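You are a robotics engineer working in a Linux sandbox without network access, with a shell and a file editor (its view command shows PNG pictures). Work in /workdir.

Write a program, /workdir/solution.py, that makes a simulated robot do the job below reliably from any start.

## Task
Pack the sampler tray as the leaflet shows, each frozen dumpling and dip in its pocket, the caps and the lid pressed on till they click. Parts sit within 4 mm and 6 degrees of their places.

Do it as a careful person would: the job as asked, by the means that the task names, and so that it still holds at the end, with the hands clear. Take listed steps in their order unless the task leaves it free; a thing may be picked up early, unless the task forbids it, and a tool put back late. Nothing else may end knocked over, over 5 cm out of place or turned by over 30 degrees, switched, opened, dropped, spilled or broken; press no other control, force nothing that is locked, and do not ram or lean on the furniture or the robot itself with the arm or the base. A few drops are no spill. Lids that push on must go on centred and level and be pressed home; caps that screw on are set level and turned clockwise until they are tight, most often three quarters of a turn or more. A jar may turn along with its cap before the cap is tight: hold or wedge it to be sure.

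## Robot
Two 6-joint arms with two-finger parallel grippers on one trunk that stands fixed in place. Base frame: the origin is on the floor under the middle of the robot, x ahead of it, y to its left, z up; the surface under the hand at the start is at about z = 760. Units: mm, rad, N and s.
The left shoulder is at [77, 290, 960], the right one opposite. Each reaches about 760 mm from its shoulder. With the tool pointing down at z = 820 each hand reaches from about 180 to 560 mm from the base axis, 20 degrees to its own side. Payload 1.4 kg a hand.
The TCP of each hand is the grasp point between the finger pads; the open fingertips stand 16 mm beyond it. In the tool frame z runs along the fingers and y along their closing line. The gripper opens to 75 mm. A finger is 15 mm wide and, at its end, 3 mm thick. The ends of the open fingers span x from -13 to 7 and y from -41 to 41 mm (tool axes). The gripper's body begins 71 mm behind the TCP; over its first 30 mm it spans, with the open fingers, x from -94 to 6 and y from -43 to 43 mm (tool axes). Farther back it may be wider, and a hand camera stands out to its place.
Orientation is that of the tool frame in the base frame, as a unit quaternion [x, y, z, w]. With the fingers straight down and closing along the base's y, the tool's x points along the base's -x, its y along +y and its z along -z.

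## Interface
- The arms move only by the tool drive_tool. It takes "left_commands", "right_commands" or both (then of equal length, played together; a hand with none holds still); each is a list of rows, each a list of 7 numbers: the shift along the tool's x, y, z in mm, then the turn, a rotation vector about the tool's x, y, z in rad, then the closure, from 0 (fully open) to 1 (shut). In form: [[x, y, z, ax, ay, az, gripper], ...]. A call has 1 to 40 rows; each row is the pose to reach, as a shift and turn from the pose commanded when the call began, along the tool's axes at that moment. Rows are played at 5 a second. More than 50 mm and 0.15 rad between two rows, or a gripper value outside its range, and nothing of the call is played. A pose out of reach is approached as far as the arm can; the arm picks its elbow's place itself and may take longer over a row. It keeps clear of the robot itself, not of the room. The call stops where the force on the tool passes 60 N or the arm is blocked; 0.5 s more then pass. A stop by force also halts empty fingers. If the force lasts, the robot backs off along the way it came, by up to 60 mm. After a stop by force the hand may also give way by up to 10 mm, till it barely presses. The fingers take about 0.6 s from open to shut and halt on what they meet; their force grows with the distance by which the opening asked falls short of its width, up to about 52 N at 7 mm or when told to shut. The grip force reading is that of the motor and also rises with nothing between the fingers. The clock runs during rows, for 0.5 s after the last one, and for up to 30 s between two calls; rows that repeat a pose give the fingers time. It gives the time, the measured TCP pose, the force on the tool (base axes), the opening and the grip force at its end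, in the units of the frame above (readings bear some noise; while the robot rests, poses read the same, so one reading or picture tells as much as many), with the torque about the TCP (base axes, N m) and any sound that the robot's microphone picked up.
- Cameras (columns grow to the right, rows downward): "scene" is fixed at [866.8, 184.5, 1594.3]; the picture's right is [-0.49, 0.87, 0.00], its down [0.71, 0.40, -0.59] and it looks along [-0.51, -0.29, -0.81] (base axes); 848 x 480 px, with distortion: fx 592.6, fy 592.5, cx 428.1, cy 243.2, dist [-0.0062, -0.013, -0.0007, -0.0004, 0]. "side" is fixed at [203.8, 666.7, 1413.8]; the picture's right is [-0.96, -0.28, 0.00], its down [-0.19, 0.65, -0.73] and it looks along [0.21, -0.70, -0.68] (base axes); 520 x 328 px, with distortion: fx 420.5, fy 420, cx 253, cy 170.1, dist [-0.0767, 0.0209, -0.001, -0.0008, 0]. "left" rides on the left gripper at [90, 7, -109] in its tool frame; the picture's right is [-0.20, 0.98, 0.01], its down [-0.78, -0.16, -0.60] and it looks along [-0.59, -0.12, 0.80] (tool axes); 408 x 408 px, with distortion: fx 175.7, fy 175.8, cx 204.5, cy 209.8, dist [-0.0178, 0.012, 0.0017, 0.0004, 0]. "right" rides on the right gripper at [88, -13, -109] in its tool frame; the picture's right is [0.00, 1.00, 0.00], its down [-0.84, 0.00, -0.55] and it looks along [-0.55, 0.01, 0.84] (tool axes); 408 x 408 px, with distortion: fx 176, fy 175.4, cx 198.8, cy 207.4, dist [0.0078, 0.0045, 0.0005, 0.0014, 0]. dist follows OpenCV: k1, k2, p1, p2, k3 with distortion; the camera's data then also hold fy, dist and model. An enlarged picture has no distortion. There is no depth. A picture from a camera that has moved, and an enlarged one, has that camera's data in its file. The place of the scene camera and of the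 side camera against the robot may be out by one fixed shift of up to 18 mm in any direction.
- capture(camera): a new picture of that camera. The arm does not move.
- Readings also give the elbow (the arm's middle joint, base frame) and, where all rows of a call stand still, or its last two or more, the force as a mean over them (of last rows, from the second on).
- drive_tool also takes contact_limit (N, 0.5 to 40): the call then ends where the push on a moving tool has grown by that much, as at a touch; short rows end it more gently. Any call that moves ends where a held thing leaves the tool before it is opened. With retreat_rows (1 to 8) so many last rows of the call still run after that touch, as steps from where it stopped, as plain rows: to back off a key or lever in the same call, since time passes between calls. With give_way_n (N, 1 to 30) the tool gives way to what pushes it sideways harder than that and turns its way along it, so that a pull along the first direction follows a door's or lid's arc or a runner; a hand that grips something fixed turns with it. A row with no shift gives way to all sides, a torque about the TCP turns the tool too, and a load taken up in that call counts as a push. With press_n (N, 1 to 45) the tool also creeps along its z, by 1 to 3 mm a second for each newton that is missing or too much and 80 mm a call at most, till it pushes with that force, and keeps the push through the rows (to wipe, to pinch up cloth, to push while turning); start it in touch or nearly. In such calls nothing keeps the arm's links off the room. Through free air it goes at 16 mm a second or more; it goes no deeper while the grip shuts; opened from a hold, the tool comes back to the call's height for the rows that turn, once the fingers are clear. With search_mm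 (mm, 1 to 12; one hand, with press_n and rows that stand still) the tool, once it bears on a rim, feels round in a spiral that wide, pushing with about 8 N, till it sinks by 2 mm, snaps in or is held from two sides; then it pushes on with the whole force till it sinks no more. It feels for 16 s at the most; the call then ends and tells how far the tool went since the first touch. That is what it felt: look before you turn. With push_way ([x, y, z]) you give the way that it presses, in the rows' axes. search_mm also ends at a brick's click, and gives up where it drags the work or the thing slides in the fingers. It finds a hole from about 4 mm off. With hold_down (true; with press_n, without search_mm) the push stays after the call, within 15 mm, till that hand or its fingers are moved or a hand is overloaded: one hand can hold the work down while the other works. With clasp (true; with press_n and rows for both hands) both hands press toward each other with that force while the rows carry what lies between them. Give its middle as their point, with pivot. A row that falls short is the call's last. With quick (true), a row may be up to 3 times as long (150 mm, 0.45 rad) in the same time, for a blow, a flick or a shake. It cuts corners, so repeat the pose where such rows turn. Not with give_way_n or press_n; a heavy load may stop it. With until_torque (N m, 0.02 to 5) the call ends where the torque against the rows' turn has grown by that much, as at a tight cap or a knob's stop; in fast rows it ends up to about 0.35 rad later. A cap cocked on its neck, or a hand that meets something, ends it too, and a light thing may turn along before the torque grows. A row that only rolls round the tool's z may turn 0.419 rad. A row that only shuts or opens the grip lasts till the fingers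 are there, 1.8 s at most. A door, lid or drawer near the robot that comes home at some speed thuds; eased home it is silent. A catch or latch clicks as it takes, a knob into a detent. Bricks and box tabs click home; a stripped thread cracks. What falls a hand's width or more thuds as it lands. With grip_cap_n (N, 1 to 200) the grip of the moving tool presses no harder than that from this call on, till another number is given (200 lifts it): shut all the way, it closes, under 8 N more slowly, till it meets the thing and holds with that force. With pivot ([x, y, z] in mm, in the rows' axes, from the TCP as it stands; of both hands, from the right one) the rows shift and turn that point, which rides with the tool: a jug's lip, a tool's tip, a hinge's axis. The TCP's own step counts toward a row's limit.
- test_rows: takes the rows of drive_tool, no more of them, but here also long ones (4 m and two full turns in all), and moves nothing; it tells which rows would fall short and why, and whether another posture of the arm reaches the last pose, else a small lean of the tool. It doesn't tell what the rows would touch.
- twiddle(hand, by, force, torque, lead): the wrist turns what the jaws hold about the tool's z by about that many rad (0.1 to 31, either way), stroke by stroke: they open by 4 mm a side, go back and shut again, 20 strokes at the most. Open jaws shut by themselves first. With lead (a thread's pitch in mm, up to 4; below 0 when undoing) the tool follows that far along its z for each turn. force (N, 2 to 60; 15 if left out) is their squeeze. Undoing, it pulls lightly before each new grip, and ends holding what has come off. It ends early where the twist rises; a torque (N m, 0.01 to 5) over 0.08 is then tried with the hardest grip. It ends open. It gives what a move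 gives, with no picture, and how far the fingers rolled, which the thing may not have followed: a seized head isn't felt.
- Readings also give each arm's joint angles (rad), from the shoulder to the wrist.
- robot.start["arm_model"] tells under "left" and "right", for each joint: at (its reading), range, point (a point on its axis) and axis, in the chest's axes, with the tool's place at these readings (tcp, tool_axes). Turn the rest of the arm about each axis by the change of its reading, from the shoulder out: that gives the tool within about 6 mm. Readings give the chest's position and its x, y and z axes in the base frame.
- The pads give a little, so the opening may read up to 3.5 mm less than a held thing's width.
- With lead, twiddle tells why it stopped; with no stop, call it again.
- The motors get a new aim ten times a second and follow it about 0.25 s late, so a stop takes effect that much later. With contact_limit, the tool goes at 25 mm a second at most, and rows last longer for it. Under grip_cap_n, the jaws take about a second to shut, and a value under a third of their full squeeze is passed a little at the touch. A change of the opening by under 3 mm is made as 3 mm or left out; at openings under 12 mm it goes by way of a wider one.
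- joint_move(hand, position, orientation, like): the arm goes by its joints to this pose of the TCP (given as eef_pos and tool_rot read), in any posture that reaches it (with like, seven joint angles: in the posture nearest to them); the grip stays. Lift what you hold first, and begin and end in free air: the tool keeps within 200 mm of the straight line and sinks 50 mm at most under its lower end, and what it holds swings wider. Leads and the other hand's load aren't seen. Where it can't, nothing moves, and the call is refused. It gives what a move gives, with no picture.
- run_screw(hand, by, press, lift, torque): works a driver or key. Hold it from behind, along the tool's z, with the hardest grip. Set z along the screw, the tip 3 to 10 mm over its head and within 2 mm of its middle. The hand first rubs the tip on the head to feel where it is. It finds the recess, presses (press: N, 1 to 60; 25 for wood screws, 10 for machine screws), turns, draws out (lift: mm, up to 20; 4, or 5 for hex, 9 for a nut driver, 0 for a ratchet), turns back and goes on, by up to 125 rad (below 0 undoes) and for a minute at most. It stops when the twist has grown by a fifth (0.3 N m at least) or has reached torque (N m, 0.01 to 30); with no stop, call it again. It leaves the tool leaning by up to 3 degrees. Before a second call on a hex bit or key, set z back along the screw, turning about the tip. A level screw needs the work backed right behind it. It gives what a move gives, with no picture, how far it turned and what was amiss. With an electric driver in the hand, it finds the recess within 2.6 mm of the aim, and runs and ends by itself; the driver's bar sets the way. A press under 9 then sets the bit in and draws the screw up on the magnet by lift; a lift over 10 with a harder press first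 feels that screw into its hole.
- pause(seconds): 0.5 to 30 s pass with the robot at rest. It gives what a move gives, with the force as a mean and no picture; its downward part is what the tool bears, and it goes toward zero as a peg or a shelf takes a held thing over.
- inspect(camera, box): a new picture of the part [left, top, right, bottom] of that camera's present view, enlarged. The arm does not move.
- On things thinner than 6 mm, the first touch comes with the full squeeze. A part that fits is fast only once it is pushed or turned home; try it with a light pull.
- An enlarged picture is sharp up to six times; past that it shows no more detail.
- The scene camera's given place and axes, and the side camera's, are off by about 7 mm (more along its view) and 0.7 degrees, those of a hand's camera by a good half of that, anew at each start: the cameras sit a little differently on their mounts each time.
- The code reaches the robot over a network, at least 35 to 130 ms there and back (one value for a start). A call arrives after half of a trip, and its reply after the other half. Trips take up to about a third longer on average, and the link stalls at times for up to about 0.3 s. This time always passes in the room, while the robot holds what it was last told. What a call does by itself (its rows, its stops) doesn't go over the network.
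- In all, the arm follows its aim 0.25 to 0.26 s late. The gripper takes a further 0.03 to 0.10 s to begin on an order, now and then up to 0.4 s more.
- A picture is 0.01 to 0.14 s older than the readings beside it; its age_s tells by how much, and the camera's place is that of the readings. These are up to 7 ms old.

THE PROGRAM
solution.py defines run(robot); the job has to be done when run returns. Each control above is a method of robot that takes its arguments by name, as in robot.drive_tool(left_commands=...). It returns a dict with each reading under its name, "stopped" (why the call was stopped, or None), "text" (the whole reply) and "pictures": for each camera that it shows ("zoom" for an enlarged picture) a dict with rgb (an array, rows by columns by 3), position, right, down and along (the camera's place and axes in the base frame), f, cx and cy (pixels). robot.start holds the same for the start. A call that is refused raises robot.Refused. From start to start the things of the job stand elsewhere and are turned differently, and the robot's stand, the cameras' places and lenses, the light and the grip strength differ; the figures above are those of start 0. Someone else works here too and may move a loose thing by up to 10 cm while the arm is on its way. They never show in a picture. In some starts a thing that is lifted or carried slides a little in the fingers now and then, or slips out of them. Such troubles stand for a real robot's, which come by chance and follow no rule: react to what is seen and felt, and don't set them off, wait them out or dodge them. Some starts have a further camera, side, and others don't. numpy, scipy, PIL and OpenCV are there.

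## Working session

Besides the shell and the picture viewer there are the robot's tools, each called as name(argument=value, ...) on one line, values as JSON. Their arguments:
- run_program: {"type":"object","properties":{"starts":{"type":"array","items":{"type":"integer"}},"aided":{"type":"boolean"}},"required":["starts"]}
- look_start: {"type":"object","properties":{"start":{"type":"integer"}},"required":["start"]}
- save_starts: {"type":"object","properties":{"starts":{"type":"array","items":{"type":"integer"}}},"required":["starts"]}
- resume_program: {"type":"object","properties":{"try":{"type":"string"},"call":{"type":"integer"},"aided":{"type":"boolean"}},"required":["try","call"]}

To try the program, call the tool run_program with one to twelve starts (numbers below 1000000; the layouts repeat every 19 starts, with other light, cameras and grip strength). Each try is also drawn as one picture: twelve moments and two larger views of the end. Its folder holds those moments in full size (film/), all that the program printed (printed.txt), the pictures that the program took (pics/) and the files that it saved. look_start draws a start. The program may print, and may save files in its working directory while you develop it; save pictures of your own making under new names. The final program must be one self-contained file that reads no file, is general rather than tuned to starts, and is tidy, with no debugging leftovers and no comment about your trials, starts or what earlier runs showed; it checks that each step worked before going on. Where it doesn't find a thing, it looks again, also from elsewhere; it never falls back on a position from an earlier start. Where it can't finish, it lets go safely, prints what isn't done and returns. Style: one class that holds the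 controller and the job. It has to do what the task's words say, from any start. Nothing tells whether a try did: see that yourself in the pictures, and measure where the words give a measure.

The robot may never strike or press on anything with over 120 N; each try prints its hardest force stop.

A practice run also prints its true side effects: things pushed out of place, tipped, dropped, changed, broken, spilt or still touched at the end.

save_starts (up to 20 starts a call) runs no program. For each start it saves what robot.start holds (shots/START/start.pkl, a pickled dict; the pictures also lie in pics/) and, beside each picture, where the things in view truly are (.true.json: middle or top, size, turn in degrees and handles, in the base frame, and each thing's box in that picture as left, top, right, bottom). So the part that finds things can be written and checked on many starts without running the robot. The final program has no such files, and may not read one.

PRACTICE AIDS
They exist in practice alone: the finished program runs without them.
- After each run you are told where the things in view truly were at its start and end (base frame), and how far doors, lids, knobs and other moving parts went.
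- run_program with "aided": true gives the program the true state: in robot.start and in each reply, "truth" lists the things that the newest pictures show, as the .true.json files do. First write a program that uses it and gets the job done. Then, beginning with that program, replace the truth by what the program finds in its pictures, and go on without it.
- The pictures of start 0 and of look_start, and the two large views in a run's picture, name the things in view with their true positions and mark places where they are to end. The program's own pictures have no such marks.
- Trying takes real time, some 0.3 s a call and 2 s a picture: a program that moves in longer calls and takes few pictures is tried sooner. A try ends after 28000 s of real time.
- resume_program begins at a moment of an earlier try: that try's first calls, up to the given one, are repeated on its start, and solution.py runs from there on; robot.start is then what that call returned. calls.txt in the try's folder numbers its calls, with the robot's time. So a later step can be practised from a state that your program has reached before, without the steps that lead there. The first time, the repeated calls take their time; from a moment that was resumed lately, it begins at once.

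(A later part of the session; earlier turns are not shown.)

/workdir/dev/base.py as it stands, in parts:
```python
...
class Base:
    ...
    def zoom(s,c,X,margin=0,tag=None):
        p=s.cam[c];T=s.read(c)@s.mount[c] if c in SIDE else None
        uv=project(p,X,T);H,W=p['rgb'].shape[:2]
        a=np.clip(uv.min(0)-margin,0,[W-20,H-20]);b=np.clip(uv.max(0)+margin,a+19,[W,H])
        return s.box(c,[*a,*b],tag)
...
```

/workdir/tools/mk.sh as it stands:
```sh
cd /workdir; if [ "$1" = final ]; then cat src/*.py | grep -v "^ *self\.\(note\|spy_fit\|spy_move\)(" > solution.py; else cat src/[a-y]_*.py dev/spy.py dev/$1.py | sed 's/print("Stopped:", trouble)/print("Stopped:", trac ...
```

run_program(starts=[212,213,214,215,216,217,218,219,220,221,222,223], aided=false)

```text
start 212: the program ran to its end; ended at 869 s after 674 calls; force stops 0; side effects: none; picture: runs/035_start212/film.png
truly, at the start (base frame, mm): black sampler tray middle [512.0, -104.0, 756.0], turned -89.0 degrees; frozen white dumpling middle [337.0, 157.0, 769.0], turned -7.0 degrees; frozen white dumpling middle [448.0, 249.0, 769.0], turned 129.0 degrees; frozen white dumpling middle [401.0, 142.0, 769.0], turned -84.0 degrees; frozen green dumpling middle [449.0, 158.0, 769.0], turned 141.0 degrees; frozen green dumpling middle [351.0, 105.0, 769.0], turned -129.0 degrees; frozen green dumpling middle [404.0, 75.0, 769.0], turned -96.0 degrees; frozen purple dumpling middle [317.0, 234.0, 769.0], turned -64.0 degrees; frozen purple dumpling middle [403.0, 215.0, 769.0], turned -51.0 degrees; frozen purple dumpling middle [454.0, 77.0, 769.0], turned 91.0 degrees; red dip pot middle [441.0, -282.0, 764.0], turned 160.0 degrees; yellow dip pot middle [390.0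, -73.0, 764.0], turned 91.0 degrees; white pot cap middle [337.0, -40.0, 755.0], turned -96.0 degrees; white pot cap middle [346.0, -225.0, 755.0], turned 145.0 degrees; clear sampler lid middle [435.0, -504.0, 781.0], turned 72.0 degrees; frozen dumpling tray middle [402.0, 158.0, 755.0], turned -85.0 degrees
truly, at the end (base frame, mm): black sampler tray middle [495.0, -106.0, 756.0], turned -87.0 degrees; frozen white dumpling middle [542.0, -141.0, 770.0], turned 93.0 degrees; frozen white dumpling middle [495.0, -81.0, 770.0], turned 91.0 degrees; frozen white dumpling middle [448.0, -22.0, 770.0], turned -90.0 degrees; frozen green dumpling middle [455.0, -147.0, 770.0], turned 93.0 degrees; frozen green dumpling middle [539.0, -82.0, 770.0], turned -88.0 degrees; frozen green dumpling middle [491.0, -20.0, 770.0], turned -87.0 degrees; frozen purple dumpling middle [498.0, -143.0, 770.0], turned 93.0 degrees; frozen purple dumpling middle [452.0, -86.0, 770.0], turned -87.0 degrees; frozen purple dumpling middle [535.0, -18.0, 770.0], turned 93.0 degrees; red dip pot middle [469.0, -201.0, 768.0], turned -126.0 degrees; yellow dip pot middle [531.0, -198.0, 768.0], turned 143.0 degrees; white pot cap middle [469.0, -201.0, 781.0], turned -108.0 degrees; white pot cap middle [531.0, -198.0, 781.0], turned 136.0 degrees; clear sampler lid middle [495.0, -106.0, 786.0], turned -87.0 degrees; frozen dumpling tray middle [402.0, 158.0, 755.0], turned -85.0 degrees
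The tray is packed; caps and lid have clicked.

start 213: the program ran to its end; ended at 1273 s after 896 calls; force stops 0; side effects: none; picture: runs/035_start213/film.png
truly, at the start (base frame, mm): black sampler tray middle [432.0, -169.0, 758.0], turned -74.0 degrees; frozen white dumpling middle [302.0, 179.0, 770.0], turned -71.0 degrees; frozen white dumpling middle [413.0, 211.0, 770.0], turned -108.0 degrees; frozen white dumpling middle [412.0, 129.0, 770.0], turned 1.0 degrees; frozen green dumpling middle [361.0, 167.0, 770.0], turned 17.0 degrees; frozen green dumpling middle [357.0, 87.0, 770.0], turned -138.0 degrees; frozen green dumpling middle [296.0, 101.0, 770.0], turned 151.0 degrees; frozen purple dumpling middle [371.0, 41.0, 770.0], turned 68.0 degrees; frozen purple dumpling middle [307.0, 31.0, 770.0], turned -167.0 degrees; frozen purple dumpling middle [428.0, 14.0, 770.0], turned -58.0 degrees; red dip pot middle [333.0, -300.0, 765.0], turned 19.0 degrees; yellow dip pot middle [266.0, -84.0, 765.0], turned -99.0 degrees; white pot cap middle [371.0, -473.0, 757.0], turned -108.0 degrees; white pot cap middle [523.0, -365.0, 757.0], turned -73.0 degrees; clear sampler lid middle [533.0, -592.0, 782.0], turned 131.0 degrees; frozen dumpling tray middle [357.0, 111.0, 757.0], turned -88.0 degrees
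truly, at the end (base frame, mm): black sampler tray middle [438.0, -166.0, 758.0], turned -74.0 degrees; frozen white dumpling middle [432.0, -142.0, 771.0], turned -73.0 degrees; frozen white dumpling middle [374.0, -98.0, 771.0], turned 105.0 degrees; frozen white dumpling middle [488.0, -190.0, 771.0], turned 106.0 degrees; frozen green dumpling middle [415.0, -88.0, 771.0], turned -78.0 degrees; frozen green dumpling middle [408.0, -216.0, 771.0], turned 106.0 degrees; frozen green dumpling middle [473.0, -133.0, 771.0], turned -74.0 degrees; frozen purple dumpling middle [447.0, -202.0, 771.0], turned -73.0 degrees; frozen purple dumpling middle [391.0, -156.0, 771.0], turned -74.0 degrees; frozen purple dumpling middle [455.0, -76.0, 771.0], turned 106.0 degrees; red dip pot middle [434.0, -259.0, 770.0], turned -37.0 degrees; yellow dip pot middle [491.0, -245.0, 770.0], turned 147.0 degrees; white pot cap middle [491.0, -245.0, 782.0], turned -63.0 degrees; white pot cap middle [434.0, -259.0, 782.0], turned -72.0 degrees; clear sampler lid middle [438.0, -166.0, 787.0], turned -74.0 degrees; frozen dumpling tray middle [357.0, 111.0, 757.0], turned -88.0 degrees
A white dumpling doesn't sit well enough in its place.
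The step for a white dumpling has to be repeated.
A move fell short: stopped in row 6 (left hand): the held thing left the tool; the commanded pose is now the measured one
A green dumpling slipped out of the fingers.
The step for a green dumpling has to be repeated.
A move fell short: stopped in row 6 (right hand): the held thing left the tool; the commanded pose is now the measured one
A purple dumpling slipped out of the fingers.
The step for a purple dumpling has to be repeated.
The tray is packed; caps and lid have clicked.

start 214: the program ran to its end; ended at 922 s after 683 calls; force stops 0; side effects: none; picture: runs/035_start214/film.png
truly, at the start (base frame, mm): black sampler tray middle [518.0, 83.0, 762.0], turned -40.0 degrees; frozen white dumpling middle [225.0, 361.0, 775.0], turned -14.0 degrees; frozen white dumpling middle [337.0, 273.0, 775.0], turned -85.0 degrees; frozen white dumpling middle [255.0, 417.0, 775.0], turned 35.0 degrees; frozen green dumpling middle [295.0, 233.0, 775.0], turned 36.0 degrees; frozen green dumpling middle [313.0, 330.0, 775.0], turned 153.0 degrees; frozen green dumpling middle [407.0, 282.0, 775.0], turned -168.0 degrees; frozen purple dumpling middle [317.0, 441.0, 775.0], turned 130.0 degrees; frozen purple dumpling middle [373.0, 356.0, 775.0], turned -48.0 degrees; frozen purple dumpling middle [264.0, 293.0, 775.0], turned -43.0 degrees; red dip pot middle [393.0, -48.0, 769.0], turned 134.0 degrees; yellow dip pot middle [333.0, 127.0, 769.0], turned 123.0 degrees; white pot cap middle [416.0, -131.0, 761.0], turned -18.0 degrees; white pot cap middle [282.0, 120.0, 761.0], turned -93.0 degrees; clear sampler lid middle [656.0, -209.0, 786.0], turned -35.0 degrees; frozen dumpling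 tray middle [303.0, 339.0, 762.0], turned -63.0 degrees
truly, at the end (base frame, mm): black sampler tray middle [519.0, 83.0, 762.0], turned -40.0 degrees; frozen white dumpling middle [427.0, 102.0, 776.0], turned -41.0 degrees; frozen white dumpling middle [573.0, 93.0, 776.0], turned -38.0 degrees; frozen white dumpling middle [501.0, 97.0, 776.0], turned -39.0 degrees; frozen green dumpling middle [457.0, 134.0, 776.0], turned -40.0 degrees; frozen green dumpling middle [528.0, 130.0, 776.0], turned 141.0 degrees; frozen green dumpling middle [521.0, 27.0, 776.0], turned 140.0 degrees; frozen purple dumpling middle [547.0, 61.0, 776.0], turned 141.0 degrees; frozen purple dumpling middle [482.0, 167.0, 776.0], turned -40.0 degrees; frozen purple dumpling middle [475.0, 65.0, 776.0], turned -40.0 degrees; red dip pot middle [568.0, 2.0, 774.0], turned 133.0 degrees; yellow dip pot middle [607.0, 48.0, 774.0], turned 126.0 degrees; white pot cap middle [568.0, 2.0, 787.0], turned 0.0 degrees; white pot cap middle [607.0, 48.0, 787.0], turned -34.0 degrees; clear sampler lid middle [519.0, 83.0, 791.0], turned -39.0 degrees; frozen dumpling tray middle [303.0, 339.0, 762.0], turned -63.0 degrees
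The step for a teal lid has to be repeated.
The tray is packed; caps and lid have clicked.

start 215: the program ran to its end; ended at 910 s after 669 calls; force stops 0; side effects: none; picture: runs/035_start215/film.png
truly, at the start (base frame, mm): black sampler tray middle [477.0, -112.0, 757.0], turned -101.0 degrees; frozen white dumpling middle [424.0, 174.0, 770.0], turned 111.0 degrees; frozen white dumpling middle [485.0, 222.0, 770.0], turned -144.0 degrees; frozen white dumpling middle [405.0, 99.0, 770.0], turned 0.0 degrees; frozen green dumpling middle [517.0, 142.0, 770.0], turned 50.0 degrees; frozen green dumpling middle [480.0, 166.0, 770.0], turned -143.0 degrees; frozen green dumpling middle [462.0, 111.0, 770.0], turned -126.0 degrees; frozen purple dumpling middle [565.0, 220.0, 770.0], turned 73.0 degrees; frozen purple dumpling middle [408.0, 245.0, 770.0], turned -179.0 degrees; frozen purple dumpling middle [531.0, 95.0, 770.0], turned 80.0 degrees; red dip pot middle [362.0, -84.0, 764.0], turned 75.0 degrees; yellow dip pot middle [340.0, -205.0, 764.0], turned -177.0 degrees; white pot cap middle [326.0, -135.0, 756.0], turned -122.0 degrees; white pot cap middle [298.0, -326.0, 756.0], turned 101.0 degrees; clear sampler lid middle [441.0, -421.0, 781.0], turned -141.0 degrees; frozen dumpling tray middle [472.0, 171.0, 757.0], turned -99.0 degrees
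truly, at the end (base frame, mm): black sampler tray middle [479.0, -110.0, 757.0], turned -101.0 degrees; frozen white dumpling middle [482.0, -88.0, 771.0], turned 79.0 degrees; frozen white dumpling middle [453.0, -21.0, 771.0], turned -103.0 degrees; frozen white dumpling middle [513.0, -154.0, 771.0], turned 80.0 degrees; frozen green dumpling middle [430.0, -137.0, 771.0], turned 80.0 degrees; frozen green dumpling middle [495.0, -28.0, 771.0], turned -100.0 degrees; frozen green dumpling middle [524.0, -97.0, 771.0], turned -99.0 degrees; frozen purple dumpling middle [473.0, -144.0, 771.0], turned 80.0 degrees; frozen purple dumpling middle [535.0, -38.0, 771.0], turned -102.0 degrees; frozen purple dumpling middle [442.0, -80.0, 771.0], turned 79.0 degrees; red dip pot middle [434.0, -194.0, 769.0], turned 90.0 degrees; yellow dip pot middle [492.0, -204.0, 769.0], turned -137.0 degrees; white pot cap middle [434.0, -194.0, 782.0], turned -146.0 degrees; white pot cap middle [492.0, -204.0, 782.0], turned 167.0 degrees; clear sampler lid middle [479.0, -110.0, 786.0], turned -101.0 degrees; frozen dumpling tray middle [472.0, 171.0, 757.0], turned -99.0 degrees
A white dumpling doesn't sit well enough in its place.
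The step for a white dumpling has to be repeated.
A white dumpling doesn't sit well enough in its place.
The step for a white dumpling has to be repeated.
The tray is packed; caps and lid have clicked.

start 216: the program ran to its end; ended at 1742 s after 1201 calls; force stops 0; side effects: none; picture: runs/035_start216/film.png
truly, at the start (base frame, mm): black sampler tray middle [536.0, -120.0, 768.0], turned -83.0 degrees; frozen white dumpling middle [470.0, 301.0, 781.0], turned 104.0 degrees; frozen white dumpling middle [498.0, 134.0, 781.0], turned -175.0 degrees; frozen white dumpling middle [440.0, 161.0, 781.0], turned -20.0 degrees; frozen green dumpling middle [591.0, 236.0, 781.0], turned 29.0 degrees; frozen green dumpling middle [514.0, 202.0, 781.0], turned 38.0 degrees; frozen green dumpling middle [582.0, 179.0, 781.0], turned 149.0 degrees; frozen purple dumpling middle [532.0, 288.0, 781.0], turned 139.0 degrees; frozen purple dumpling middle [457.0, 206.0, 781.0], turned 158.0 degrees; frozen purple dumpling middle [559.0, 130.0, 781.0], turned -173.0 degrees; red dip pot middle [416.0, -33.0, 775.0], turned 4.0 degrees; yellow dip pot middle [433.0, 59.0, 775.0], turned 11.0 degrees; white pot cap middle [369.0, -222.0, 767.0], turned -66.0 degrees; white pot cap middle [382.0, -148.0, 767.0], turned 104.0 degrees; clear sampler lid middle [487.0, -453.0, 792.0], turned 87.0 degrees; frozen dumpling tray middle [521.0, 209.0, 768.0], turned -102.0 degrees
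truly, at the end (base frame, mm): black sampler tray middle [535.0, -120.0, 768.0], turned -83.0 degrees; frozen white dumpling middle [485.0, -45.0, 782.0], turned 97.0 degrees; frozen white dumpling middle [534.0, -98.0, 782.0], turned 97.0 degrees; frozen white dumpling middle [583.0, -151.0, 782.0], turned -83.0 degrees; frozen green dumpling middle [575.0, -93.0, 782.0], turned -83.0 degrees; frozen green dumpling middle [496.0, -160.0, 782.0], turned 97.0 degrees; frozen green dumpling middle [527.0, -39.0, 782.0], turned 97.0 degrees; frozen purple dumpling middle [540.0, -157.0, 782.0], turned 97.0 degrees; frozen purple dumpling middle [490.0, -104.0, 782.0], turned 98.0 degrees; frozen purple dumpling middle [568.0, -33.0, 782.0], turned 95.0 degrees; red dip pot middle [517.0, -214.0, 780.0], turned 0.0 degrees; yellow dip pot middle [567.0, -207.0, 784.0], turned -13.0 degrees; white pot cap middle [616.0, -199.0, 776.0], turned -89.0 degrees; white pot cap middle [382.0, -148.0, 767.0], turned 104.0 degrees; clear sampler lid middle [487.0, -453.0, 792.0], turned 87.0 degrees; frozen dumpling tray middle [521.0, 209.0, 768.0], turned -102.0 degrees
truly, parts that move: second roller swivel turns from 0 (shut) to 360 (open) degrees: 0 at the start, 0 to 0 on the way, 0 at the end
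A white dumpling doesn't sit well enough in its place.
The step for a white dumpling has to be repeated.
A purple dumpling doesn't sit well enough in its place.
The step for a purple dumpling has to be repeated.
A white cap doesn't sit well enough in its place.
The step for a white cap has to be repeated.
A white cap doesn't sit well enough in its place.
The step for a white cap has to be repeated.
Stopped: not found: white cap
Not done: white cap, white cap, teal lid

start 217: the program ran to its end; ended at 1037 s after 740 calls; force stops 0; side effects: none; picture: runs/035_start217/film.png
truly, at the start (base frame, mm): black sampler tray middle [492.0, -155.0, 772.0], turned -71.0 degrees; frozen white dumpling middle [320.0, 228.0, 785.0], turned -60.0 degrees; frozen white dumpling middle [328.0, 132.0, 785.0], turned -142.0 degrees; frozen white dumpling middle [385.0, 158.0, 785.0], turned 105.0 degrees; frozen green dumpling middle [459.0, 141.0, 785.0], turned 169.0 degrees; frozen green dumpling middle [454.0, 222.0, 785.0], turned 132.0 degrees; frozen green dumpling middle [465.0, 99.0, 785.0], turned -3.0 degrees; frozen purple dumpling middle [336.0, 71.0, 785.0], turned -28.0 degrees; frozen purple dumpling middle [372.0, 252.0, 785.0], turned -14.0 degrees; frozen purple dumpling middle [413.0, 75.0, 785.0], turned 74.0 degrees; red dip pot middle [375.0, -165.0, 780.0], turned 57.0 degrees; yellow dip pot middle [349.0, -247.0, 780.0], turned 161.0 degrees; white pot cap middle [351.0, -36.0, 772.0], turned -108.0 degrees; white pot cap middle [465.0, -338.0, 772.0], turned -28.0 degrees; clear sampler lid middle [454.0, -469.0, 796.0], turned -160.0 degrees; frozen dumpling tray middle [392.0, 157.0, 772.0], turned -78.0 degrees
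truly, at the end (base frame, mm): black sampler tray middle [490.0, -155.0, 772.0], turned -70.0 degrees; frozen white dumpling middle [424.0, -91.0, 786.0], turned -70.0 degrees; frozen white dumpling middle [541.0, -173.0, 786.0], turned 110.0 degrees; frozen white dumpling middle [484.0, -135.0, 786.0], turned 110.0 degrees; frozen green dumpling middle [463.0, -80.0, 786.0], turned -70.0 degrees; frozen green dumpling middle [520.0, -120.0, 786.0], turned -71.0 degrees; frozen green dumpling middle [463.0, -202.0, 786.0], turned -73.0 degrees; frozen purple dumpling middle [503.0, -65.0, 786.0], turned 110.0 degrees; frozen purple dumpling middle [443.0, -148.0, 786.0], turned -70.0 degrees; frozen purple dumpling middle [504.0, -191.0, 786.0], turned -69.0 degrees; red dip pot middle [493.0, -247.0, 784.0], turned -14.0 degrees; yellow dip pot middle [548.0, -228.0, 784.0], turned -150.0 degrees; white pot cap middle [548.0, -228.0, 797.0], turned -134.0 degrees; white pot cap middle [493.0, -247.0, 797.0], turned -56.0 degrees; clear sampler lid middle [490.0, -155.0, 801.0], turned -70.0 degrees; frozen dumpling tray middle [392.0, 156.0, 772.0], turned -78.0 degrees
A white dumpling doesn't sit well enough in its place.
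The step for a white dumpling has to be repeated.
The tray is packed; caps and lid have clicked.

start 218: the program ran to its end; ended at 998 s after 699 calls; force stops 0; side effects: none; picture: runs/035_start218/film.png
truly, at the start (base frame, mm): black sampler tray middle [506.0, -234.0, 759.0], turned -107.0 degrees; frozen white dumpling middle [577.0, 130.0, 772.0], turned 158.0 degrees; frozen white dumpling middle [429.0, 17.0, 772.0], turned -81.0 degrees; frozen white dumpling middle [523.0, 29.0, 772.0], turned 35.0 degrees; frozen green dumpling middle [509.0, 161.0, 772.0], turned 81.0 degrees; frozen green dumpling middle [560.0, 75.0, 772.0], turned 94.0 degrees; frozen green dumpling middle [444.0, 89.0, 772.0], turned -168.0 degrees; frozen purple dumpling middle [517.0, 95.0, 772.0], turned -128.0 degrees; frozen purple dumpling middle [462.0, 173.0, 772.0], turned -104.0 degrees; frozen purple dumpling middle [548.0, -14.0, 772.0], turned 88.0 degrees; red dip pot middle [364.0, -427.0, 767.0], turned 11.0 degrees; yellow dip pot middle [373.0, -80.0, 767.0], turned 126.0 degrees; white pot cap middle [539.0, -426.0, 758.0], turned 143.0 degrees; white pot cap middle [351.0, -241.0, 758.0], turned 17.0 degrees; clear sampler lid middle [477.0, -614.0, 785.0], turned 15.0 degrees; frozen dumpling tray middle [516.0, 80.0, 758.0], turned -96.0 degrees
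truly, at the end (base frame, mm): black sampler tray middle [505.0, -233.0, 759.0], turned -107.0 degrees; frozen white dumpling middle [489.0, -136.0, 773.0], turned -107.0 degrees; frozen white dumpling middle [536.0, -285.0, 773.0], turned -107.0 degrees; frozen white dumpling middle [511.0, -209.0, 773.0], turned 71.0 degrees; frozen green dumpling middle [529.0, -152.0, 773.0], turned 73.0 degrees; frozen green dumpling middle [453.0, -257.0, 773.0], turned 75.0 degrees; frozen green dumpling middle [556.0, -224.0, 773.0], turned -107.0 degrees; frozen purple dumpling middle [495.0, -270.0, 773.0], turned 73.0 degrees; frozen purple dumpling middle [469.0, -198.0, 773.0], turned -107.0 degrees; frozen purple dumpling middle [572.0, -165.0, 773.0], turned 73.0 degrees; red dip pot middle [445.0, -315.0, 772.0], turned 84.0 degrees; yellow dip pot middle [507.0, -333.0, 772.0], turned 138.0 degrees; white pot cap middle [445.0, -315.0, 785.0], turned 157.0 degrees; white pot cap middle [507.0, -333.0, 785.0], turned -32.0 degrees; clear sampler lid middle [505.0, -233.0, 790.0], turned 73.0 degrees
The tray is packed; caps and lid have clicked.

start 219: the program ran to its end; ended at 847 s after 601 calls; force stops 0; side effects: none; picture: runs/035_start219/film.png
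truly, at the start (base frame, mm): black sampler tray middle [530.0, 81.0, 770.0], turned -90.0 degrees; frozen white dumpling middle [425.0, 362.0, 783.0], turned 64.0 degrees; frozen white dumpling middle [366.0, 312.0, 783.0], turned 80.0 degrees; frozen white dumpling middle [519.0, 291.0, 783.0], turned 39.0 degrees; frozen green dumpling middle [404.0, 438.0, 783.0], turned 132.0 degrees; frozen green dumpling middle [462.0, 419.0, 783.0], turned -9.0 degrees; frozen green dumpling middle [491.0, 359.0, 783.0], turned -152.0 degrees; frozen purple dumpling middle [333.0, 397.0, 783.0], turned -51.0 degrees; frozen purple dumpling middle [464.0, 303.0, 783.0], turned -146.0 degrees; frozen purple dumpling middle [403.0, 254.0, 783.0], turned -8.0 degrees; red dip pot middle [317.0, 491.0, 778.0], turned 179.0 degrees; yellow dip pot middle [336.0, 136.0, 778.0], turned -50.0 degrees; white pot cap middle [381.0, 18.0, 769.0], turned -116.0 degrees; white pot cap middle [402.0, -96.0, 769.0], turned -96.0 degrees; clear sampler lid middle [590.0, -220.0, 795.0], turned -56.0 degrees; frozen dumpling tray middle [438.0, 352.0, 769.0], turned -66.0 degrees
truly, at the end (base frame, mm): black sampler tray middle [527.0, 81.0, 770.0], turned -90.0 degrees; frozen white dumpling middle [529.0, 103.0, 784.0], turned -91.0 degrees; frozen white dumpling middle [572.0, 42.0, 784.0], turned 90.0 degrees; frozen white dumpling middle [486.0, 167.0, 784.0], turned -90.0 degrees; frozen green dumpling middle [527.0, 165.0, 784.0], turned -90.0 degrees; frozen green dumpling middle [569.0, 104.0, 784.0], turned 90.0 degrees; frozen green dumpling middle [483.0, 44.0, 784.0], turned 90.0 degrees; frozen purple dumpling middle [527.0, 44.0, 784.0], turned 90.0 degrees; frozen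 purple dumpling middle [484.0, 104.0, 784.0], turned 90.0 degrees; frozen purple dumpling middle [570.0, 165.0, 784.0], turned 90.0 degrees; red dip pot middle [495.0, -10.0, 782.0], turned 51.0 degrees; yellow dip pot middle [557.0, -11.0, 782.0], turned -79.0 degrees; white pot cap middle [495.0, -10.0, 795.0], turned -129.0 degrees; white pot cap middle [557.0, -11.0, 795.0], turned -104.0 degrees; clear sampler lid middle [527.0, 81.0, 800.0], turned -90.0 degrees; frozen dumpling tray middle [438.0, 352.0, 769.0], turned -66.0 degrees
The tray is packed; caps and lid have clicked.

start 220: the program ran to its end; ended at 1040 s after 740 calls; force stops 0; side effects: none; picture: runs/035_start220/film.png
truly, at the start (base frame, mm): black sampler tray middle [415.0, -212.0, 768.0], turned -99.0 degrees; frozen white dumpling middle [405.0, 69.0, 782.0], turned 169.0 degrees; frozen white dumpling middle [340.0, 136.0, 782.0], turned 28.0 degrees; frozen white dumpling middle [343.0, 63.0, 782.0], turned -97.0 degrees; frozen green dumpling middle [417.0, 185.0, 782.0], turned 45.0 degrees; frozen green dumpling middle [473.0, 118.0, 782.0], turned -162.0 degrees; frozen green dumpling middle [472.0, 28.0, 782.0], turned -131.0 degrees; frozen purple dumpling middle [465.0, 176.0, 782.0], turned -82.0 degrees; frozen purple dumpling middle [401.0, 120.0, 782.0], turned -71.0 degrees; frozen purple dumpling middle [358.0, 202.0, 782.0], turned 3.0 degrees; red dip pot middle [237.0, 4.0, 776.0], turned -19.0 degrees; yellow dip pot middle [300.0, -215.0, 776.0], turned 68.0 degrees; white pot cap middle [220.0, -56.0, 768.0], turned 53.0 degrees; white pot cap middle [312.0, -85.0, 768.0], turned 32.0 degrees; clear sampler lid middle [386.0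, -520.0, 794.0], turned -156.0 degrees; frozen dumpling tray middle [401.0, 120.0, 768.0], turned -96.0 degrees
truly, at the end (base frame, mm): black sampler tray middle [415.0, -212.0, 768.0], turned -99.0 degrees; frozen white dumpling middle [385.0, -119.0, 783.0], turned -99.0 degrees; frozen white dumpling middle [451.0, -258.0, 783.0], turned 82.0 degrees; frozen white dumpling middle [419.0, -188.0, 783.0], turned -99.0 degrees; frozen green dumpling middle [365.0, -242.0, 783.0], turned 81.0 degrees; frozen green dumpling middle [428.0, -127.0, 783.0], turned 81.0 degrees; frozen green dumpling middle [464.0, -195.0, 783.0], turned -98.0 degrees; frozen purple dumpling middle [375.0, -181.0, 783.0], turned -99.0 degrees; frozen purple dumpling middle [473.0, -133.0, 783.0], turned -98.0 degrees; frozen purple dumpling middle [408.0, -251.0, 783.0], turned -99.0 degrees; red dip pot middle [369.0, -301.0, 781.0], turned -157.0 degrees; yellow dip pot middle [430.0, -310.0, 781.0], turned -11.0 degrees; white pot cap middle [369.0, -301.0, 794.0], turned 55.0 degrees; white pot cap middle [430.0, -310.0, 794.0], turned -5.0 degrees; clear sampler lid middle [415.0, -212.0, 799.0], turned -99.0 degrees; frozen dumpling tray middle [401.0, 120.0, 768.0], turned -96.0 degrees
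A teal lid doesn't sit well enough in its place.
The step for a teal lid has to be repeated.
The tray is packed; caps and lid have clicked.

start 221: the program ran to its end; ended at 1201 s after 838 calls; force stops 0; side effects: none; picture: runs/035_start221/film.png
truly, at the start (base frame, mm): black sampler tray middle [535.0, -95.0, 771.0], turned -94.0 degrees; frozen white dumpling middle [590.0, 116.0, 784.0], turned -168.0 degrees; frozen white dumpling middle [462.0, 244.0, 784.0], turned 143.0 degrees; frozen white dumpling middle [477.0, 185.0, 784.0], turned 68.0 degrees; frozen green dumpling middle [534.0, 241.0, 784.0], turned 170.0 degrees; frozen green dumpling middle [591.0, 229.0, 784.0], turned -41.0 degrees; frozen green dumpling middle [584.0, 179.0, 784.0], turned 158.0 degrees; frozen purple dumpling middle [475.0, 114.0, 784.0], turned -114.0 degrees; frozen purple dumpling middle [529.0, 108.0, 784.0], turned 163.0 degrees; frozen purple dumpling middle [528.0, 161.0, 784.0], turned 153.0 degrees; red dip pot middle [362.0, 62.0, 778.0], turned -154.0 degrees; yellow dip pot middle [409.0, -37.0, 778.0], turned 143.0 degrees; white pot cap middle [337.0, -167.0, 770.0], turned 141.0 degrees; white pot cap middle [424.0, -306.0, 770.0], turned -46.0 degrees; clear sampler lid middle [438.0, -430.0, 795.0], turned -179.0 degrees; frozen dumpling tray middle [529.0, 172.0, 771.0], turned -94.0 degrees
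truly, at the end (base frame, mm): black sampler tray middle [528.0, -94.0, 771.0], turned -92.0 degrees; frozen white dumpling middle [489.0, -10.0, 784.0], turned 85.0 degrees; frozen white dumpling middle [528.0, -70.0, 784.0], turned 88.0 degrees; frozen white dumpling middle [569.0, -132.0, 784.0], turned 89.0 degrees; frozen green dumpling middle [571.0, -73.0, 784.0], turned -90.0 degrees; frozen green dumpling middle [530.0, -14.0, 784.0], turned -91.0 degrees; frozen green dumpling middle [486.0, -129.0, 784.0], turned -92.0 degrees; frozen purple dumpling middle [528.0, -130.0, 784.0], turned -92.0 degrees; frozen purple dumpling middle [485.0, -72.0, 784.0], turned 89.0 degrees; frozen purple dumpling middle [573.0, -17.0, 784.0], turned 88.0 degrees; red dip pot middle [495.0, -182.0, 783.0], turned -136.0 degrees; yellow dip pot middle [554.0, -184.0, 783.0], turned 151.0 degrees; white pot cap middle [554.0, -184.0, 795.0], turned 135.0 degrees; white pot cap middle [495.0, -182.0, 795.0], turned -12.0 degrees; clear sampler lid middle [528.0, -94.0, 800.0], turned -91.0 degrees
A white dumpling doesn't sit well enough in its place.
The step for a white dumpling has to be repeated.
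A white dumpling doesn't sit well enough in its place.
The step for a white dumpling has to be repeated.
A purple dumpling isn't where it was last seen.
The step for a purple dumpling has to be repeated.
The tray is packed; caps and lid have clicked.

start 222: the program ran to its end; ended at 880 s after 622 calls; force stops 0; side effects: none; picture: runs/035_start222/film.png
truly, at the start (base frame, mm): black sampler tray middle [474.0, -40.0, 768.0], turned -97.0 degrees; frozen white dumpling middle [325.0, 350.0, 781.0], turned 179.0 degrees; frozen white dumpling middle [341.0, 281.0, 781.0], turned -164.0 degrees; frozen white dumpling middle [334.0, 197.0, 781.0], turned 148.0 degrees; frozen green dumpling middle [466.0, 343.0, 781.0], turned 50.0 degrees; frozen green dumpling middle [401.0, 260.0, 781.0], turned -73.0 degrees; frozen green dumpling middle [383.0, 363.0, 781.0], turned 117.0 degrees; frozen purple dumpling middle [464.0, 198.0, 781.0], turned 7.0 degrees; frozen purple dumpling middle [441.0, 275.0, 781.0], turned 125.0 degrees; frozen purple dumpling middle [393.0, 186.0, 781.0], turned -140.0 degrees; red dip pot middle [342.0, 102.0, 776.0], turned 66.0 degrees; yellow dip pot middle [327.0, 29.0, 776.0], turned 89.0 degrees; white pot cap middle [330.0, -84.0, 767.0], turned 3.0 degrees; white pot cap middle [332.0, -155.0, 767.0], turned 104.0 degrees; clear sampler lid middle [489.0, -305.0, 793.0], turned -5.0 degrees; frozen dumpling tray middle [401.0, 276.0, 768.0], turned -86.0 degrees
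truly, at the end (base frame, mm): black sampler tray middle [475.0, -41.0, 768.0], turned -97.0 degrees; frozen white dumpling middle [478.0, -17.0, 782.0], turned 83.0 degrees; frozen white dumpling middle [512.0, -84.0, 782.0], turned 84.0 degrees; frozen white dumpling middle [443.0, 47.0, 782.0], turned 83.0 degrees; frozen green dumpling middle [485.0, 41.0, 782.0], turned 83.0 degrees; frozen green dumpling middle [429.0, -72.0, 782.0], turned -97.0 degrees; frozen green dumpling middle [518.0, -22.0, 782.0], turned -97.0 degrees; frozen purple dumpling middle [435.0, -13.0, 782.0], turned -97.0 degrees; frozen purple dumpling middle [526.0, 35.0, 782.0], turned -97.0 degrees; frozen purple dumpling middle [470.0, -77.0, 782.0], turned 83.0 degrees; red dip pot middle [434.0, -127.0, 780.0], turned 72.0 degrees; yellow dip pot middle [493.0, -135.0, 780.0], turned 136.0 degrees; white pot cap middle [434.0, -127.0, 793.0], turned -34.0 degrees; white pot cap middle [493.0, -135.0, 793.0], turned 106.0 degrees; clear sampler lid middle [475.0, -41.0, 798.0], turned 82.0 degrees; frozen dumpling tray middle [401.0, 276.0, 768.0], turned -86.0 degrees
The tray is packed; caps and lid have clicked.

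start 223: the program ran to its end; ended at 1165 s after 837 calls; force stops 0; side effects: none; picture: runs/035_start223/film.png
truly, at the start (base frame, mm): black sampler tray middle [467.0, -330.0, 767.0], turned 91.0 degrees; frozen white dumpling middle [509.0, -63.0, 780.0], turned 79.0 degrees; frozen white dumpling middle [435.0, 72.0, 780.0], turned 95.0 degrees; frozen white dumpling middle [449.0, -93.0, 780.0], turned -60.0 degrees; frozen green dumpling middle [491.0, 97.0, 780.0], turned 18.0 degrees; frozen green dumpling middle [579.0, 71.0, 780.0], turned -142.0 degrees; frozen green dumpling middle [446.0, -2.0, 780.0], turned 46.0 degrees; frozen purple dumpling middle [497.0, 19.0, 780.0], turned 109.0 degrees; frozen purple dumpling middle [574.0, 20.0, 780.0], turned 1.0 degrees; frozen purple dumpling middle [558.0, -48.0, 780.0], turned -135.0 degrees; red dip pot middle [372.0, -174.0, 775.0], turned -66.0 degrees; yellow dip pot middle [317.0, -331.0, 775.0], turned -32.0 degrees; white pot cap middle [335.0, -268.0, 767.0], turned -72.0 degrees; white pot cap middle [322.0, -496.0, 767.0], turned -84.0 degrees; clear sampler lid middle [490.0, -586.0, 792.0], turned 159.0 degrees; frozen dumpling tray middle [505.0, 6.0, 767.0], turned -93.0 degrees
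truly, at the end (base frame, mm): black sampler tray middle [464.0, -330.0, 767.0], turned 90.0 degrees; frozen white dumpling middle [505.0, -412.0, 781.0], turned -90.0 degrees; frozen white dumpling middle [465.0, -350.0, 781.0], turned -91.0 degrees; frozen white dumpling middle [421.0, -294.0, 781.0], turned -90.0 degrees; frozen green dumpling middle [464.0, -411.0, 781.0], turned -89.0 degrees; frozen green dumpling middle [506.0, -292.0, 781.0], turned -89.0 degrees; frozen green dumpling middle [421.0, -352.0, 781.0], turned 91.0 degrees; frozen purple dumpling middle [422.0, -412.0, 781.0], turned 91.0 degrees; frozen purple dumpling middle [506.0, -352.0, 781.0], turned 90.0 degrees; frozen purple dumpling middle [464.0, -292.0, 781.0], turned -90.0 degrees; red dip pot middle [493.0, -241.0, 780.0], turned -35.0 degrees; yellow dip pot middle [433.0, -241.0, 780.0], turned 57.0 degrees; white pot cap middle [433.0, -241.0, 792.0], turned -55.0 degrees; white pot cap middle [493.0, -241.0, 792.0], turned -7.0 degrees; clear sampler lid middle [464.0, -330.0, 796.0], turned 90.0 degrees
The tray is packed; caps and lid have clicked.
```

```bash
cd /workdir; cp solution.py /tmp/final_035.py; cp -r src /tmp/src_v11; cd runs/035_start216; awk '{d=$2-p; p=$2; printf "%s:%s%.1f ", $1, substr($4,1,1), d} END{print ""}' calls.txt | tr ' ' '\n' | sed -n 561,760p | awk -F: '{printf (NR%10==1? "%s:%s ":"%.0s%s "), $1,$2}'; echo; ls pics | grep png | awk -F_ '$1>560 && $1<800{printf "%s ",$1}'; ls film; cat pics/$(ls pics | grep json | sed -n 200p)
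```

```text
561:i0.1 d1.5 i0.1 d1.6 d1.0 d0.9 i0.3 d2.3 d1.8 i0.1 571:d3.3 i0.1 d2.1 i0.1 d1.7 d1.1 d1.0 d1.1 d1.0 d1.0 581:d1.0 d1.1 d1.4 d1.0 d1.7 i0.1 d2.8 i0.1 i0.1 d3.0 591:i0.1 i0.2 d2.7 i0.1 d3.6 i0.1 d3.4 i0.1 d2.2 i0.1 601:d2.7 i0.1 d5.5 d4.7 i0.1 d1.6 i0.1 d1.5 d0.8 i0.1 611:d1.6 d1.8 i0.2 d1.5 i0.1 d1.8 i0.1 d1.6 d1.4 d1.3 621:d1.6 i0.1 d5.5 i0.1 d1.5 i0.0 d1.3 d1.1 d1.0 d1.0 631:d1.0 d0.8 i0.1 d2.5 d1.8 i0.1 d3.1 i0.1 d2.1 i0.1 641:d1.5 d1.0 d1.0 d1.4 d1.0 d1.7 i0.1 d3.2 i0.1 d1.7 651:i0.2 d1.3 d0.8 i0.1 d2.3 d1.8 i0.1 d2.5 i0.1 d2.1 661:i0.2 d1.5 d1.4 d1.2 d1.0 d1.7 i0.1 d3.3 i0.1 d1.5 671:i0.2 d1.3 d1.0 d1.0 d1.0 d0.8 i0.1 d2.5 d1.9 i0.1 681:d3.0 i0.1 d2.0 i0.1 d2.1 d1.0 d1.0 d1.0 d1.1 d1.1 691:d1.0 d1.0 d1.1 d1.1 d1.0 d1.0 d1.5 i0.1 d4.5 i0.1 701:i0.1 d5.9 i0.1 i0.1 d3.3 i0.1 d2.3 i0.1 d2.6 i0.1 711:d1.9 d1.0 i0.1 d1.3 d1.0 d0.8 i0.1 d1.4 d1.0 d0.8 721:i0.1 d2.5 d1.4 i0.2 d1.9 i0.3 d2.0 i0.1 d2.1 d1.0 731:d1.0 d1.0 d1.0 d1.1 d1.0 d1.0 d1.0 d1.0 d1.0 d1.1 741:d1.0 d1.0 d1.0 d1.0 d1.1 d1.0 d1.0 d1.0 d1.0 d1.1 751:d1.0 d1.0 d1.6 i0.1 d3.4 i0.2 i0.1 d2.4 i0.2 i0.1 
561 570 572 577 580 582 584 593 595 608 613 615 619 622 624 626 638 640 641 644 645 647 649 651 653 655 658 660 663 666 668 670 675 678 680 687 690 692 694 701 703 705 708 711 713 715 722 724 726 732 735 737 739 753 755 756 758 759 761 764 766 769 773 777 780 782 784 00_0s.png
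01_49s.png
02_101s.png
03_170s.png
04_268s.png
05_412s.png
06_582s.png
07_764s.png
08_945s.png
09_1166s.png
10_1435s.png
11_1742s.png
{"position": [411.1, 204.9, 970.8], "right": [-0.6476, 0.759, -0.0676], "down": [0.4726, 0.4696, 0.7457], "along": [0.5978, 0.451, -0.6628], "f": 984.9, "cx": -57.3, "cy": 537.4, "age_s": 0.115}
```

View /workdir/runs/035_start216/film.png

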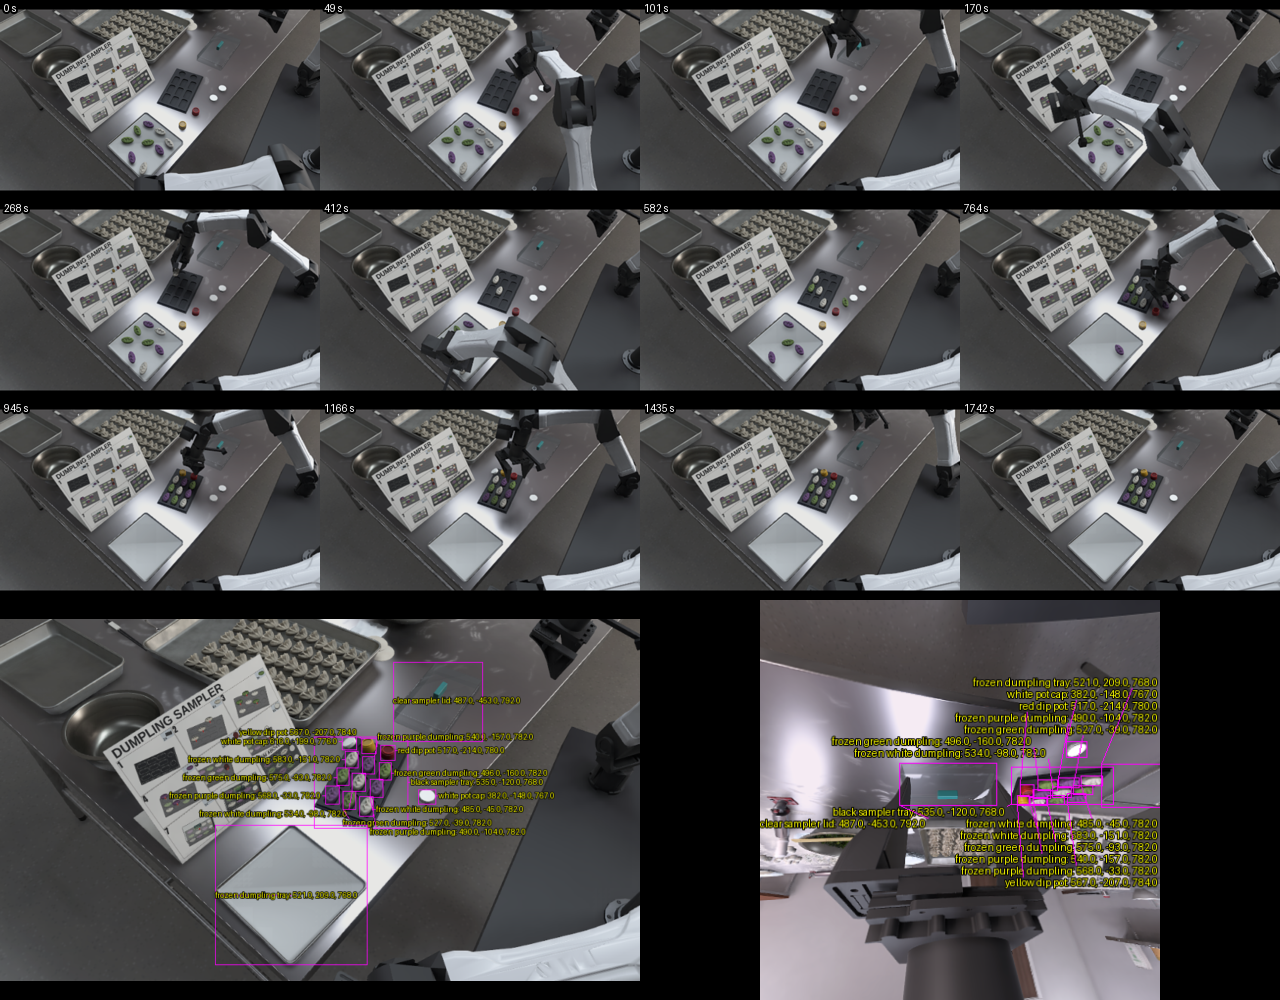

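```bash
cd /workdir/tools; cat > sheet.py <<'E'
import sys,glob,cv2,numpy as np
d='/workdir/runs/'+sys.argv[1];a,b=int(sys.argv[2]),int(sys.argv[3]);W=int(sys.argv[4]) if len(sys.argv)>4 else 260
calls=[int(l.split()[0]) for l in open(d+'/calls.txt') if 'inspect' in l]
pics=sorted(glob.glob(d+'/pics/*zoom.png'),key=lambda p:int(p.split('/')[-1].split('_')[0]))
print(len(calls),len(pics));T=[]
for c,p in zip(calls,pics):
    if a<=c<=b:
        im=cv2.imread(p);s=W/max(im.shape[:2]);im=cv2.resize(im,None,fx=s,fy=s,interpolation=cv2.INTER_AREA);t=np.zeros((W,W,3),np.uint8);t[:im.shape[0],:im.shape[1]]=im
        cv2.putText(t,str(c),(3,16),0,.6,(0,255,255),2);T.append(t)
n=1300//W;T+=[T[0]*0]*(-len(T)%n)
cv2.imwrite('/workdir/view/a.png',np.vstack([np.hstack(T[i:i+n]) for i in range(0,len(T),n)]))
E
python sheet.py 035_start216 680 757
```

```text
445 445
```

View /workdir/view/a.png

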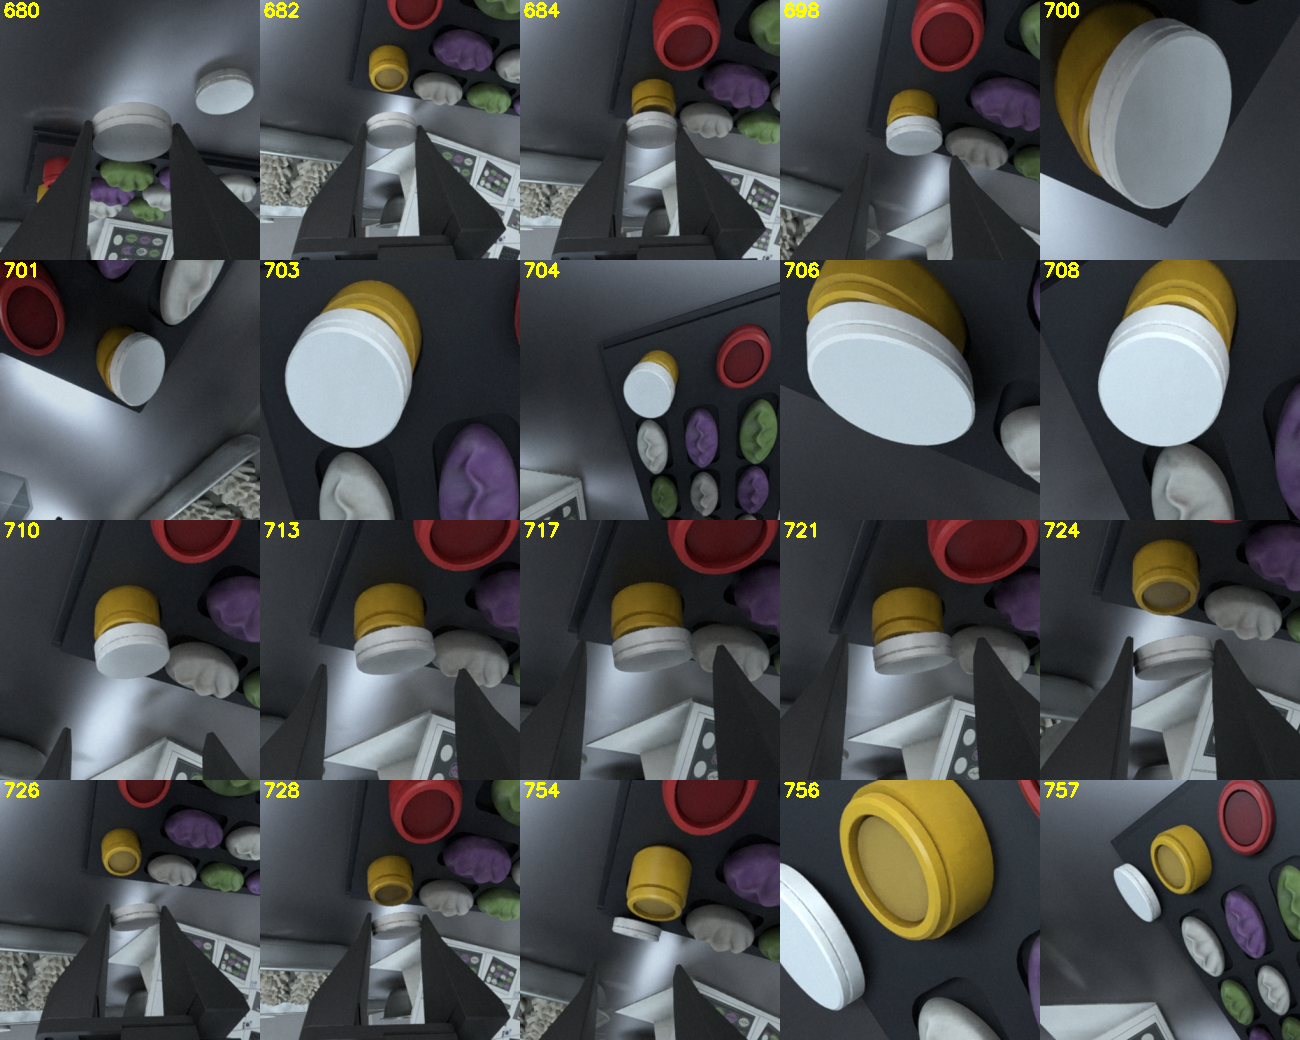

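```bash
cd /workdir; grep -h " check white cap" runs/03[01]*/notes.txt | sed 's/.*cap //; s/[][]//g' | awk '{t=sqrt($5^2+$6^2); o=sqrt($2^2+$3^2); n++; if(t>2.5||o>1.8) printf "sup %s off %.1f dz %.1f tilt %.1f; ", $1,o,$4,t} END{print n}'; cat dev/full.py; sh tools/mk.sh full
```

```text
sup 0.96 off 1.9 dz 2.7 tilt 0.3; sup 0.97 off 2.1 dz 2.2 tilt 0.5; sup 0.96 off 2.0 dz 3.0 tilt 0.3; sup 0.98 off 1.9 dz 3.3 tilt 0.6; sup 0.97 off 1.8 dz 2.8 tilt 0.4; sup 0.89 off 2.7 dz 2.1 tilt 0.5; sup 0.96 off 3.1 dz 2.9 tilt 0.8; sup 0.9 off 2.8 dz 3.4 tilt 0.3; sup 0.95 off 1.8 dz 1.7 tilt 0.7; sup 0.95 off 2.4 dz 2.0 tilt 0.5; sup 0.98 off 2.0 dz 2.8 tilt 0.6; sup 0.97 off 1.8 dz 2.7 tilt 0.1; 50
def run(robot):
    S=Spy(robot);P=S.P=Dev(S)
    try: P.pack()
    except Exception: S.note(traceback.format_exc());print('crashed',traceback.format_exc()[-300:])
    finally: P.snapshot();S.save()
```

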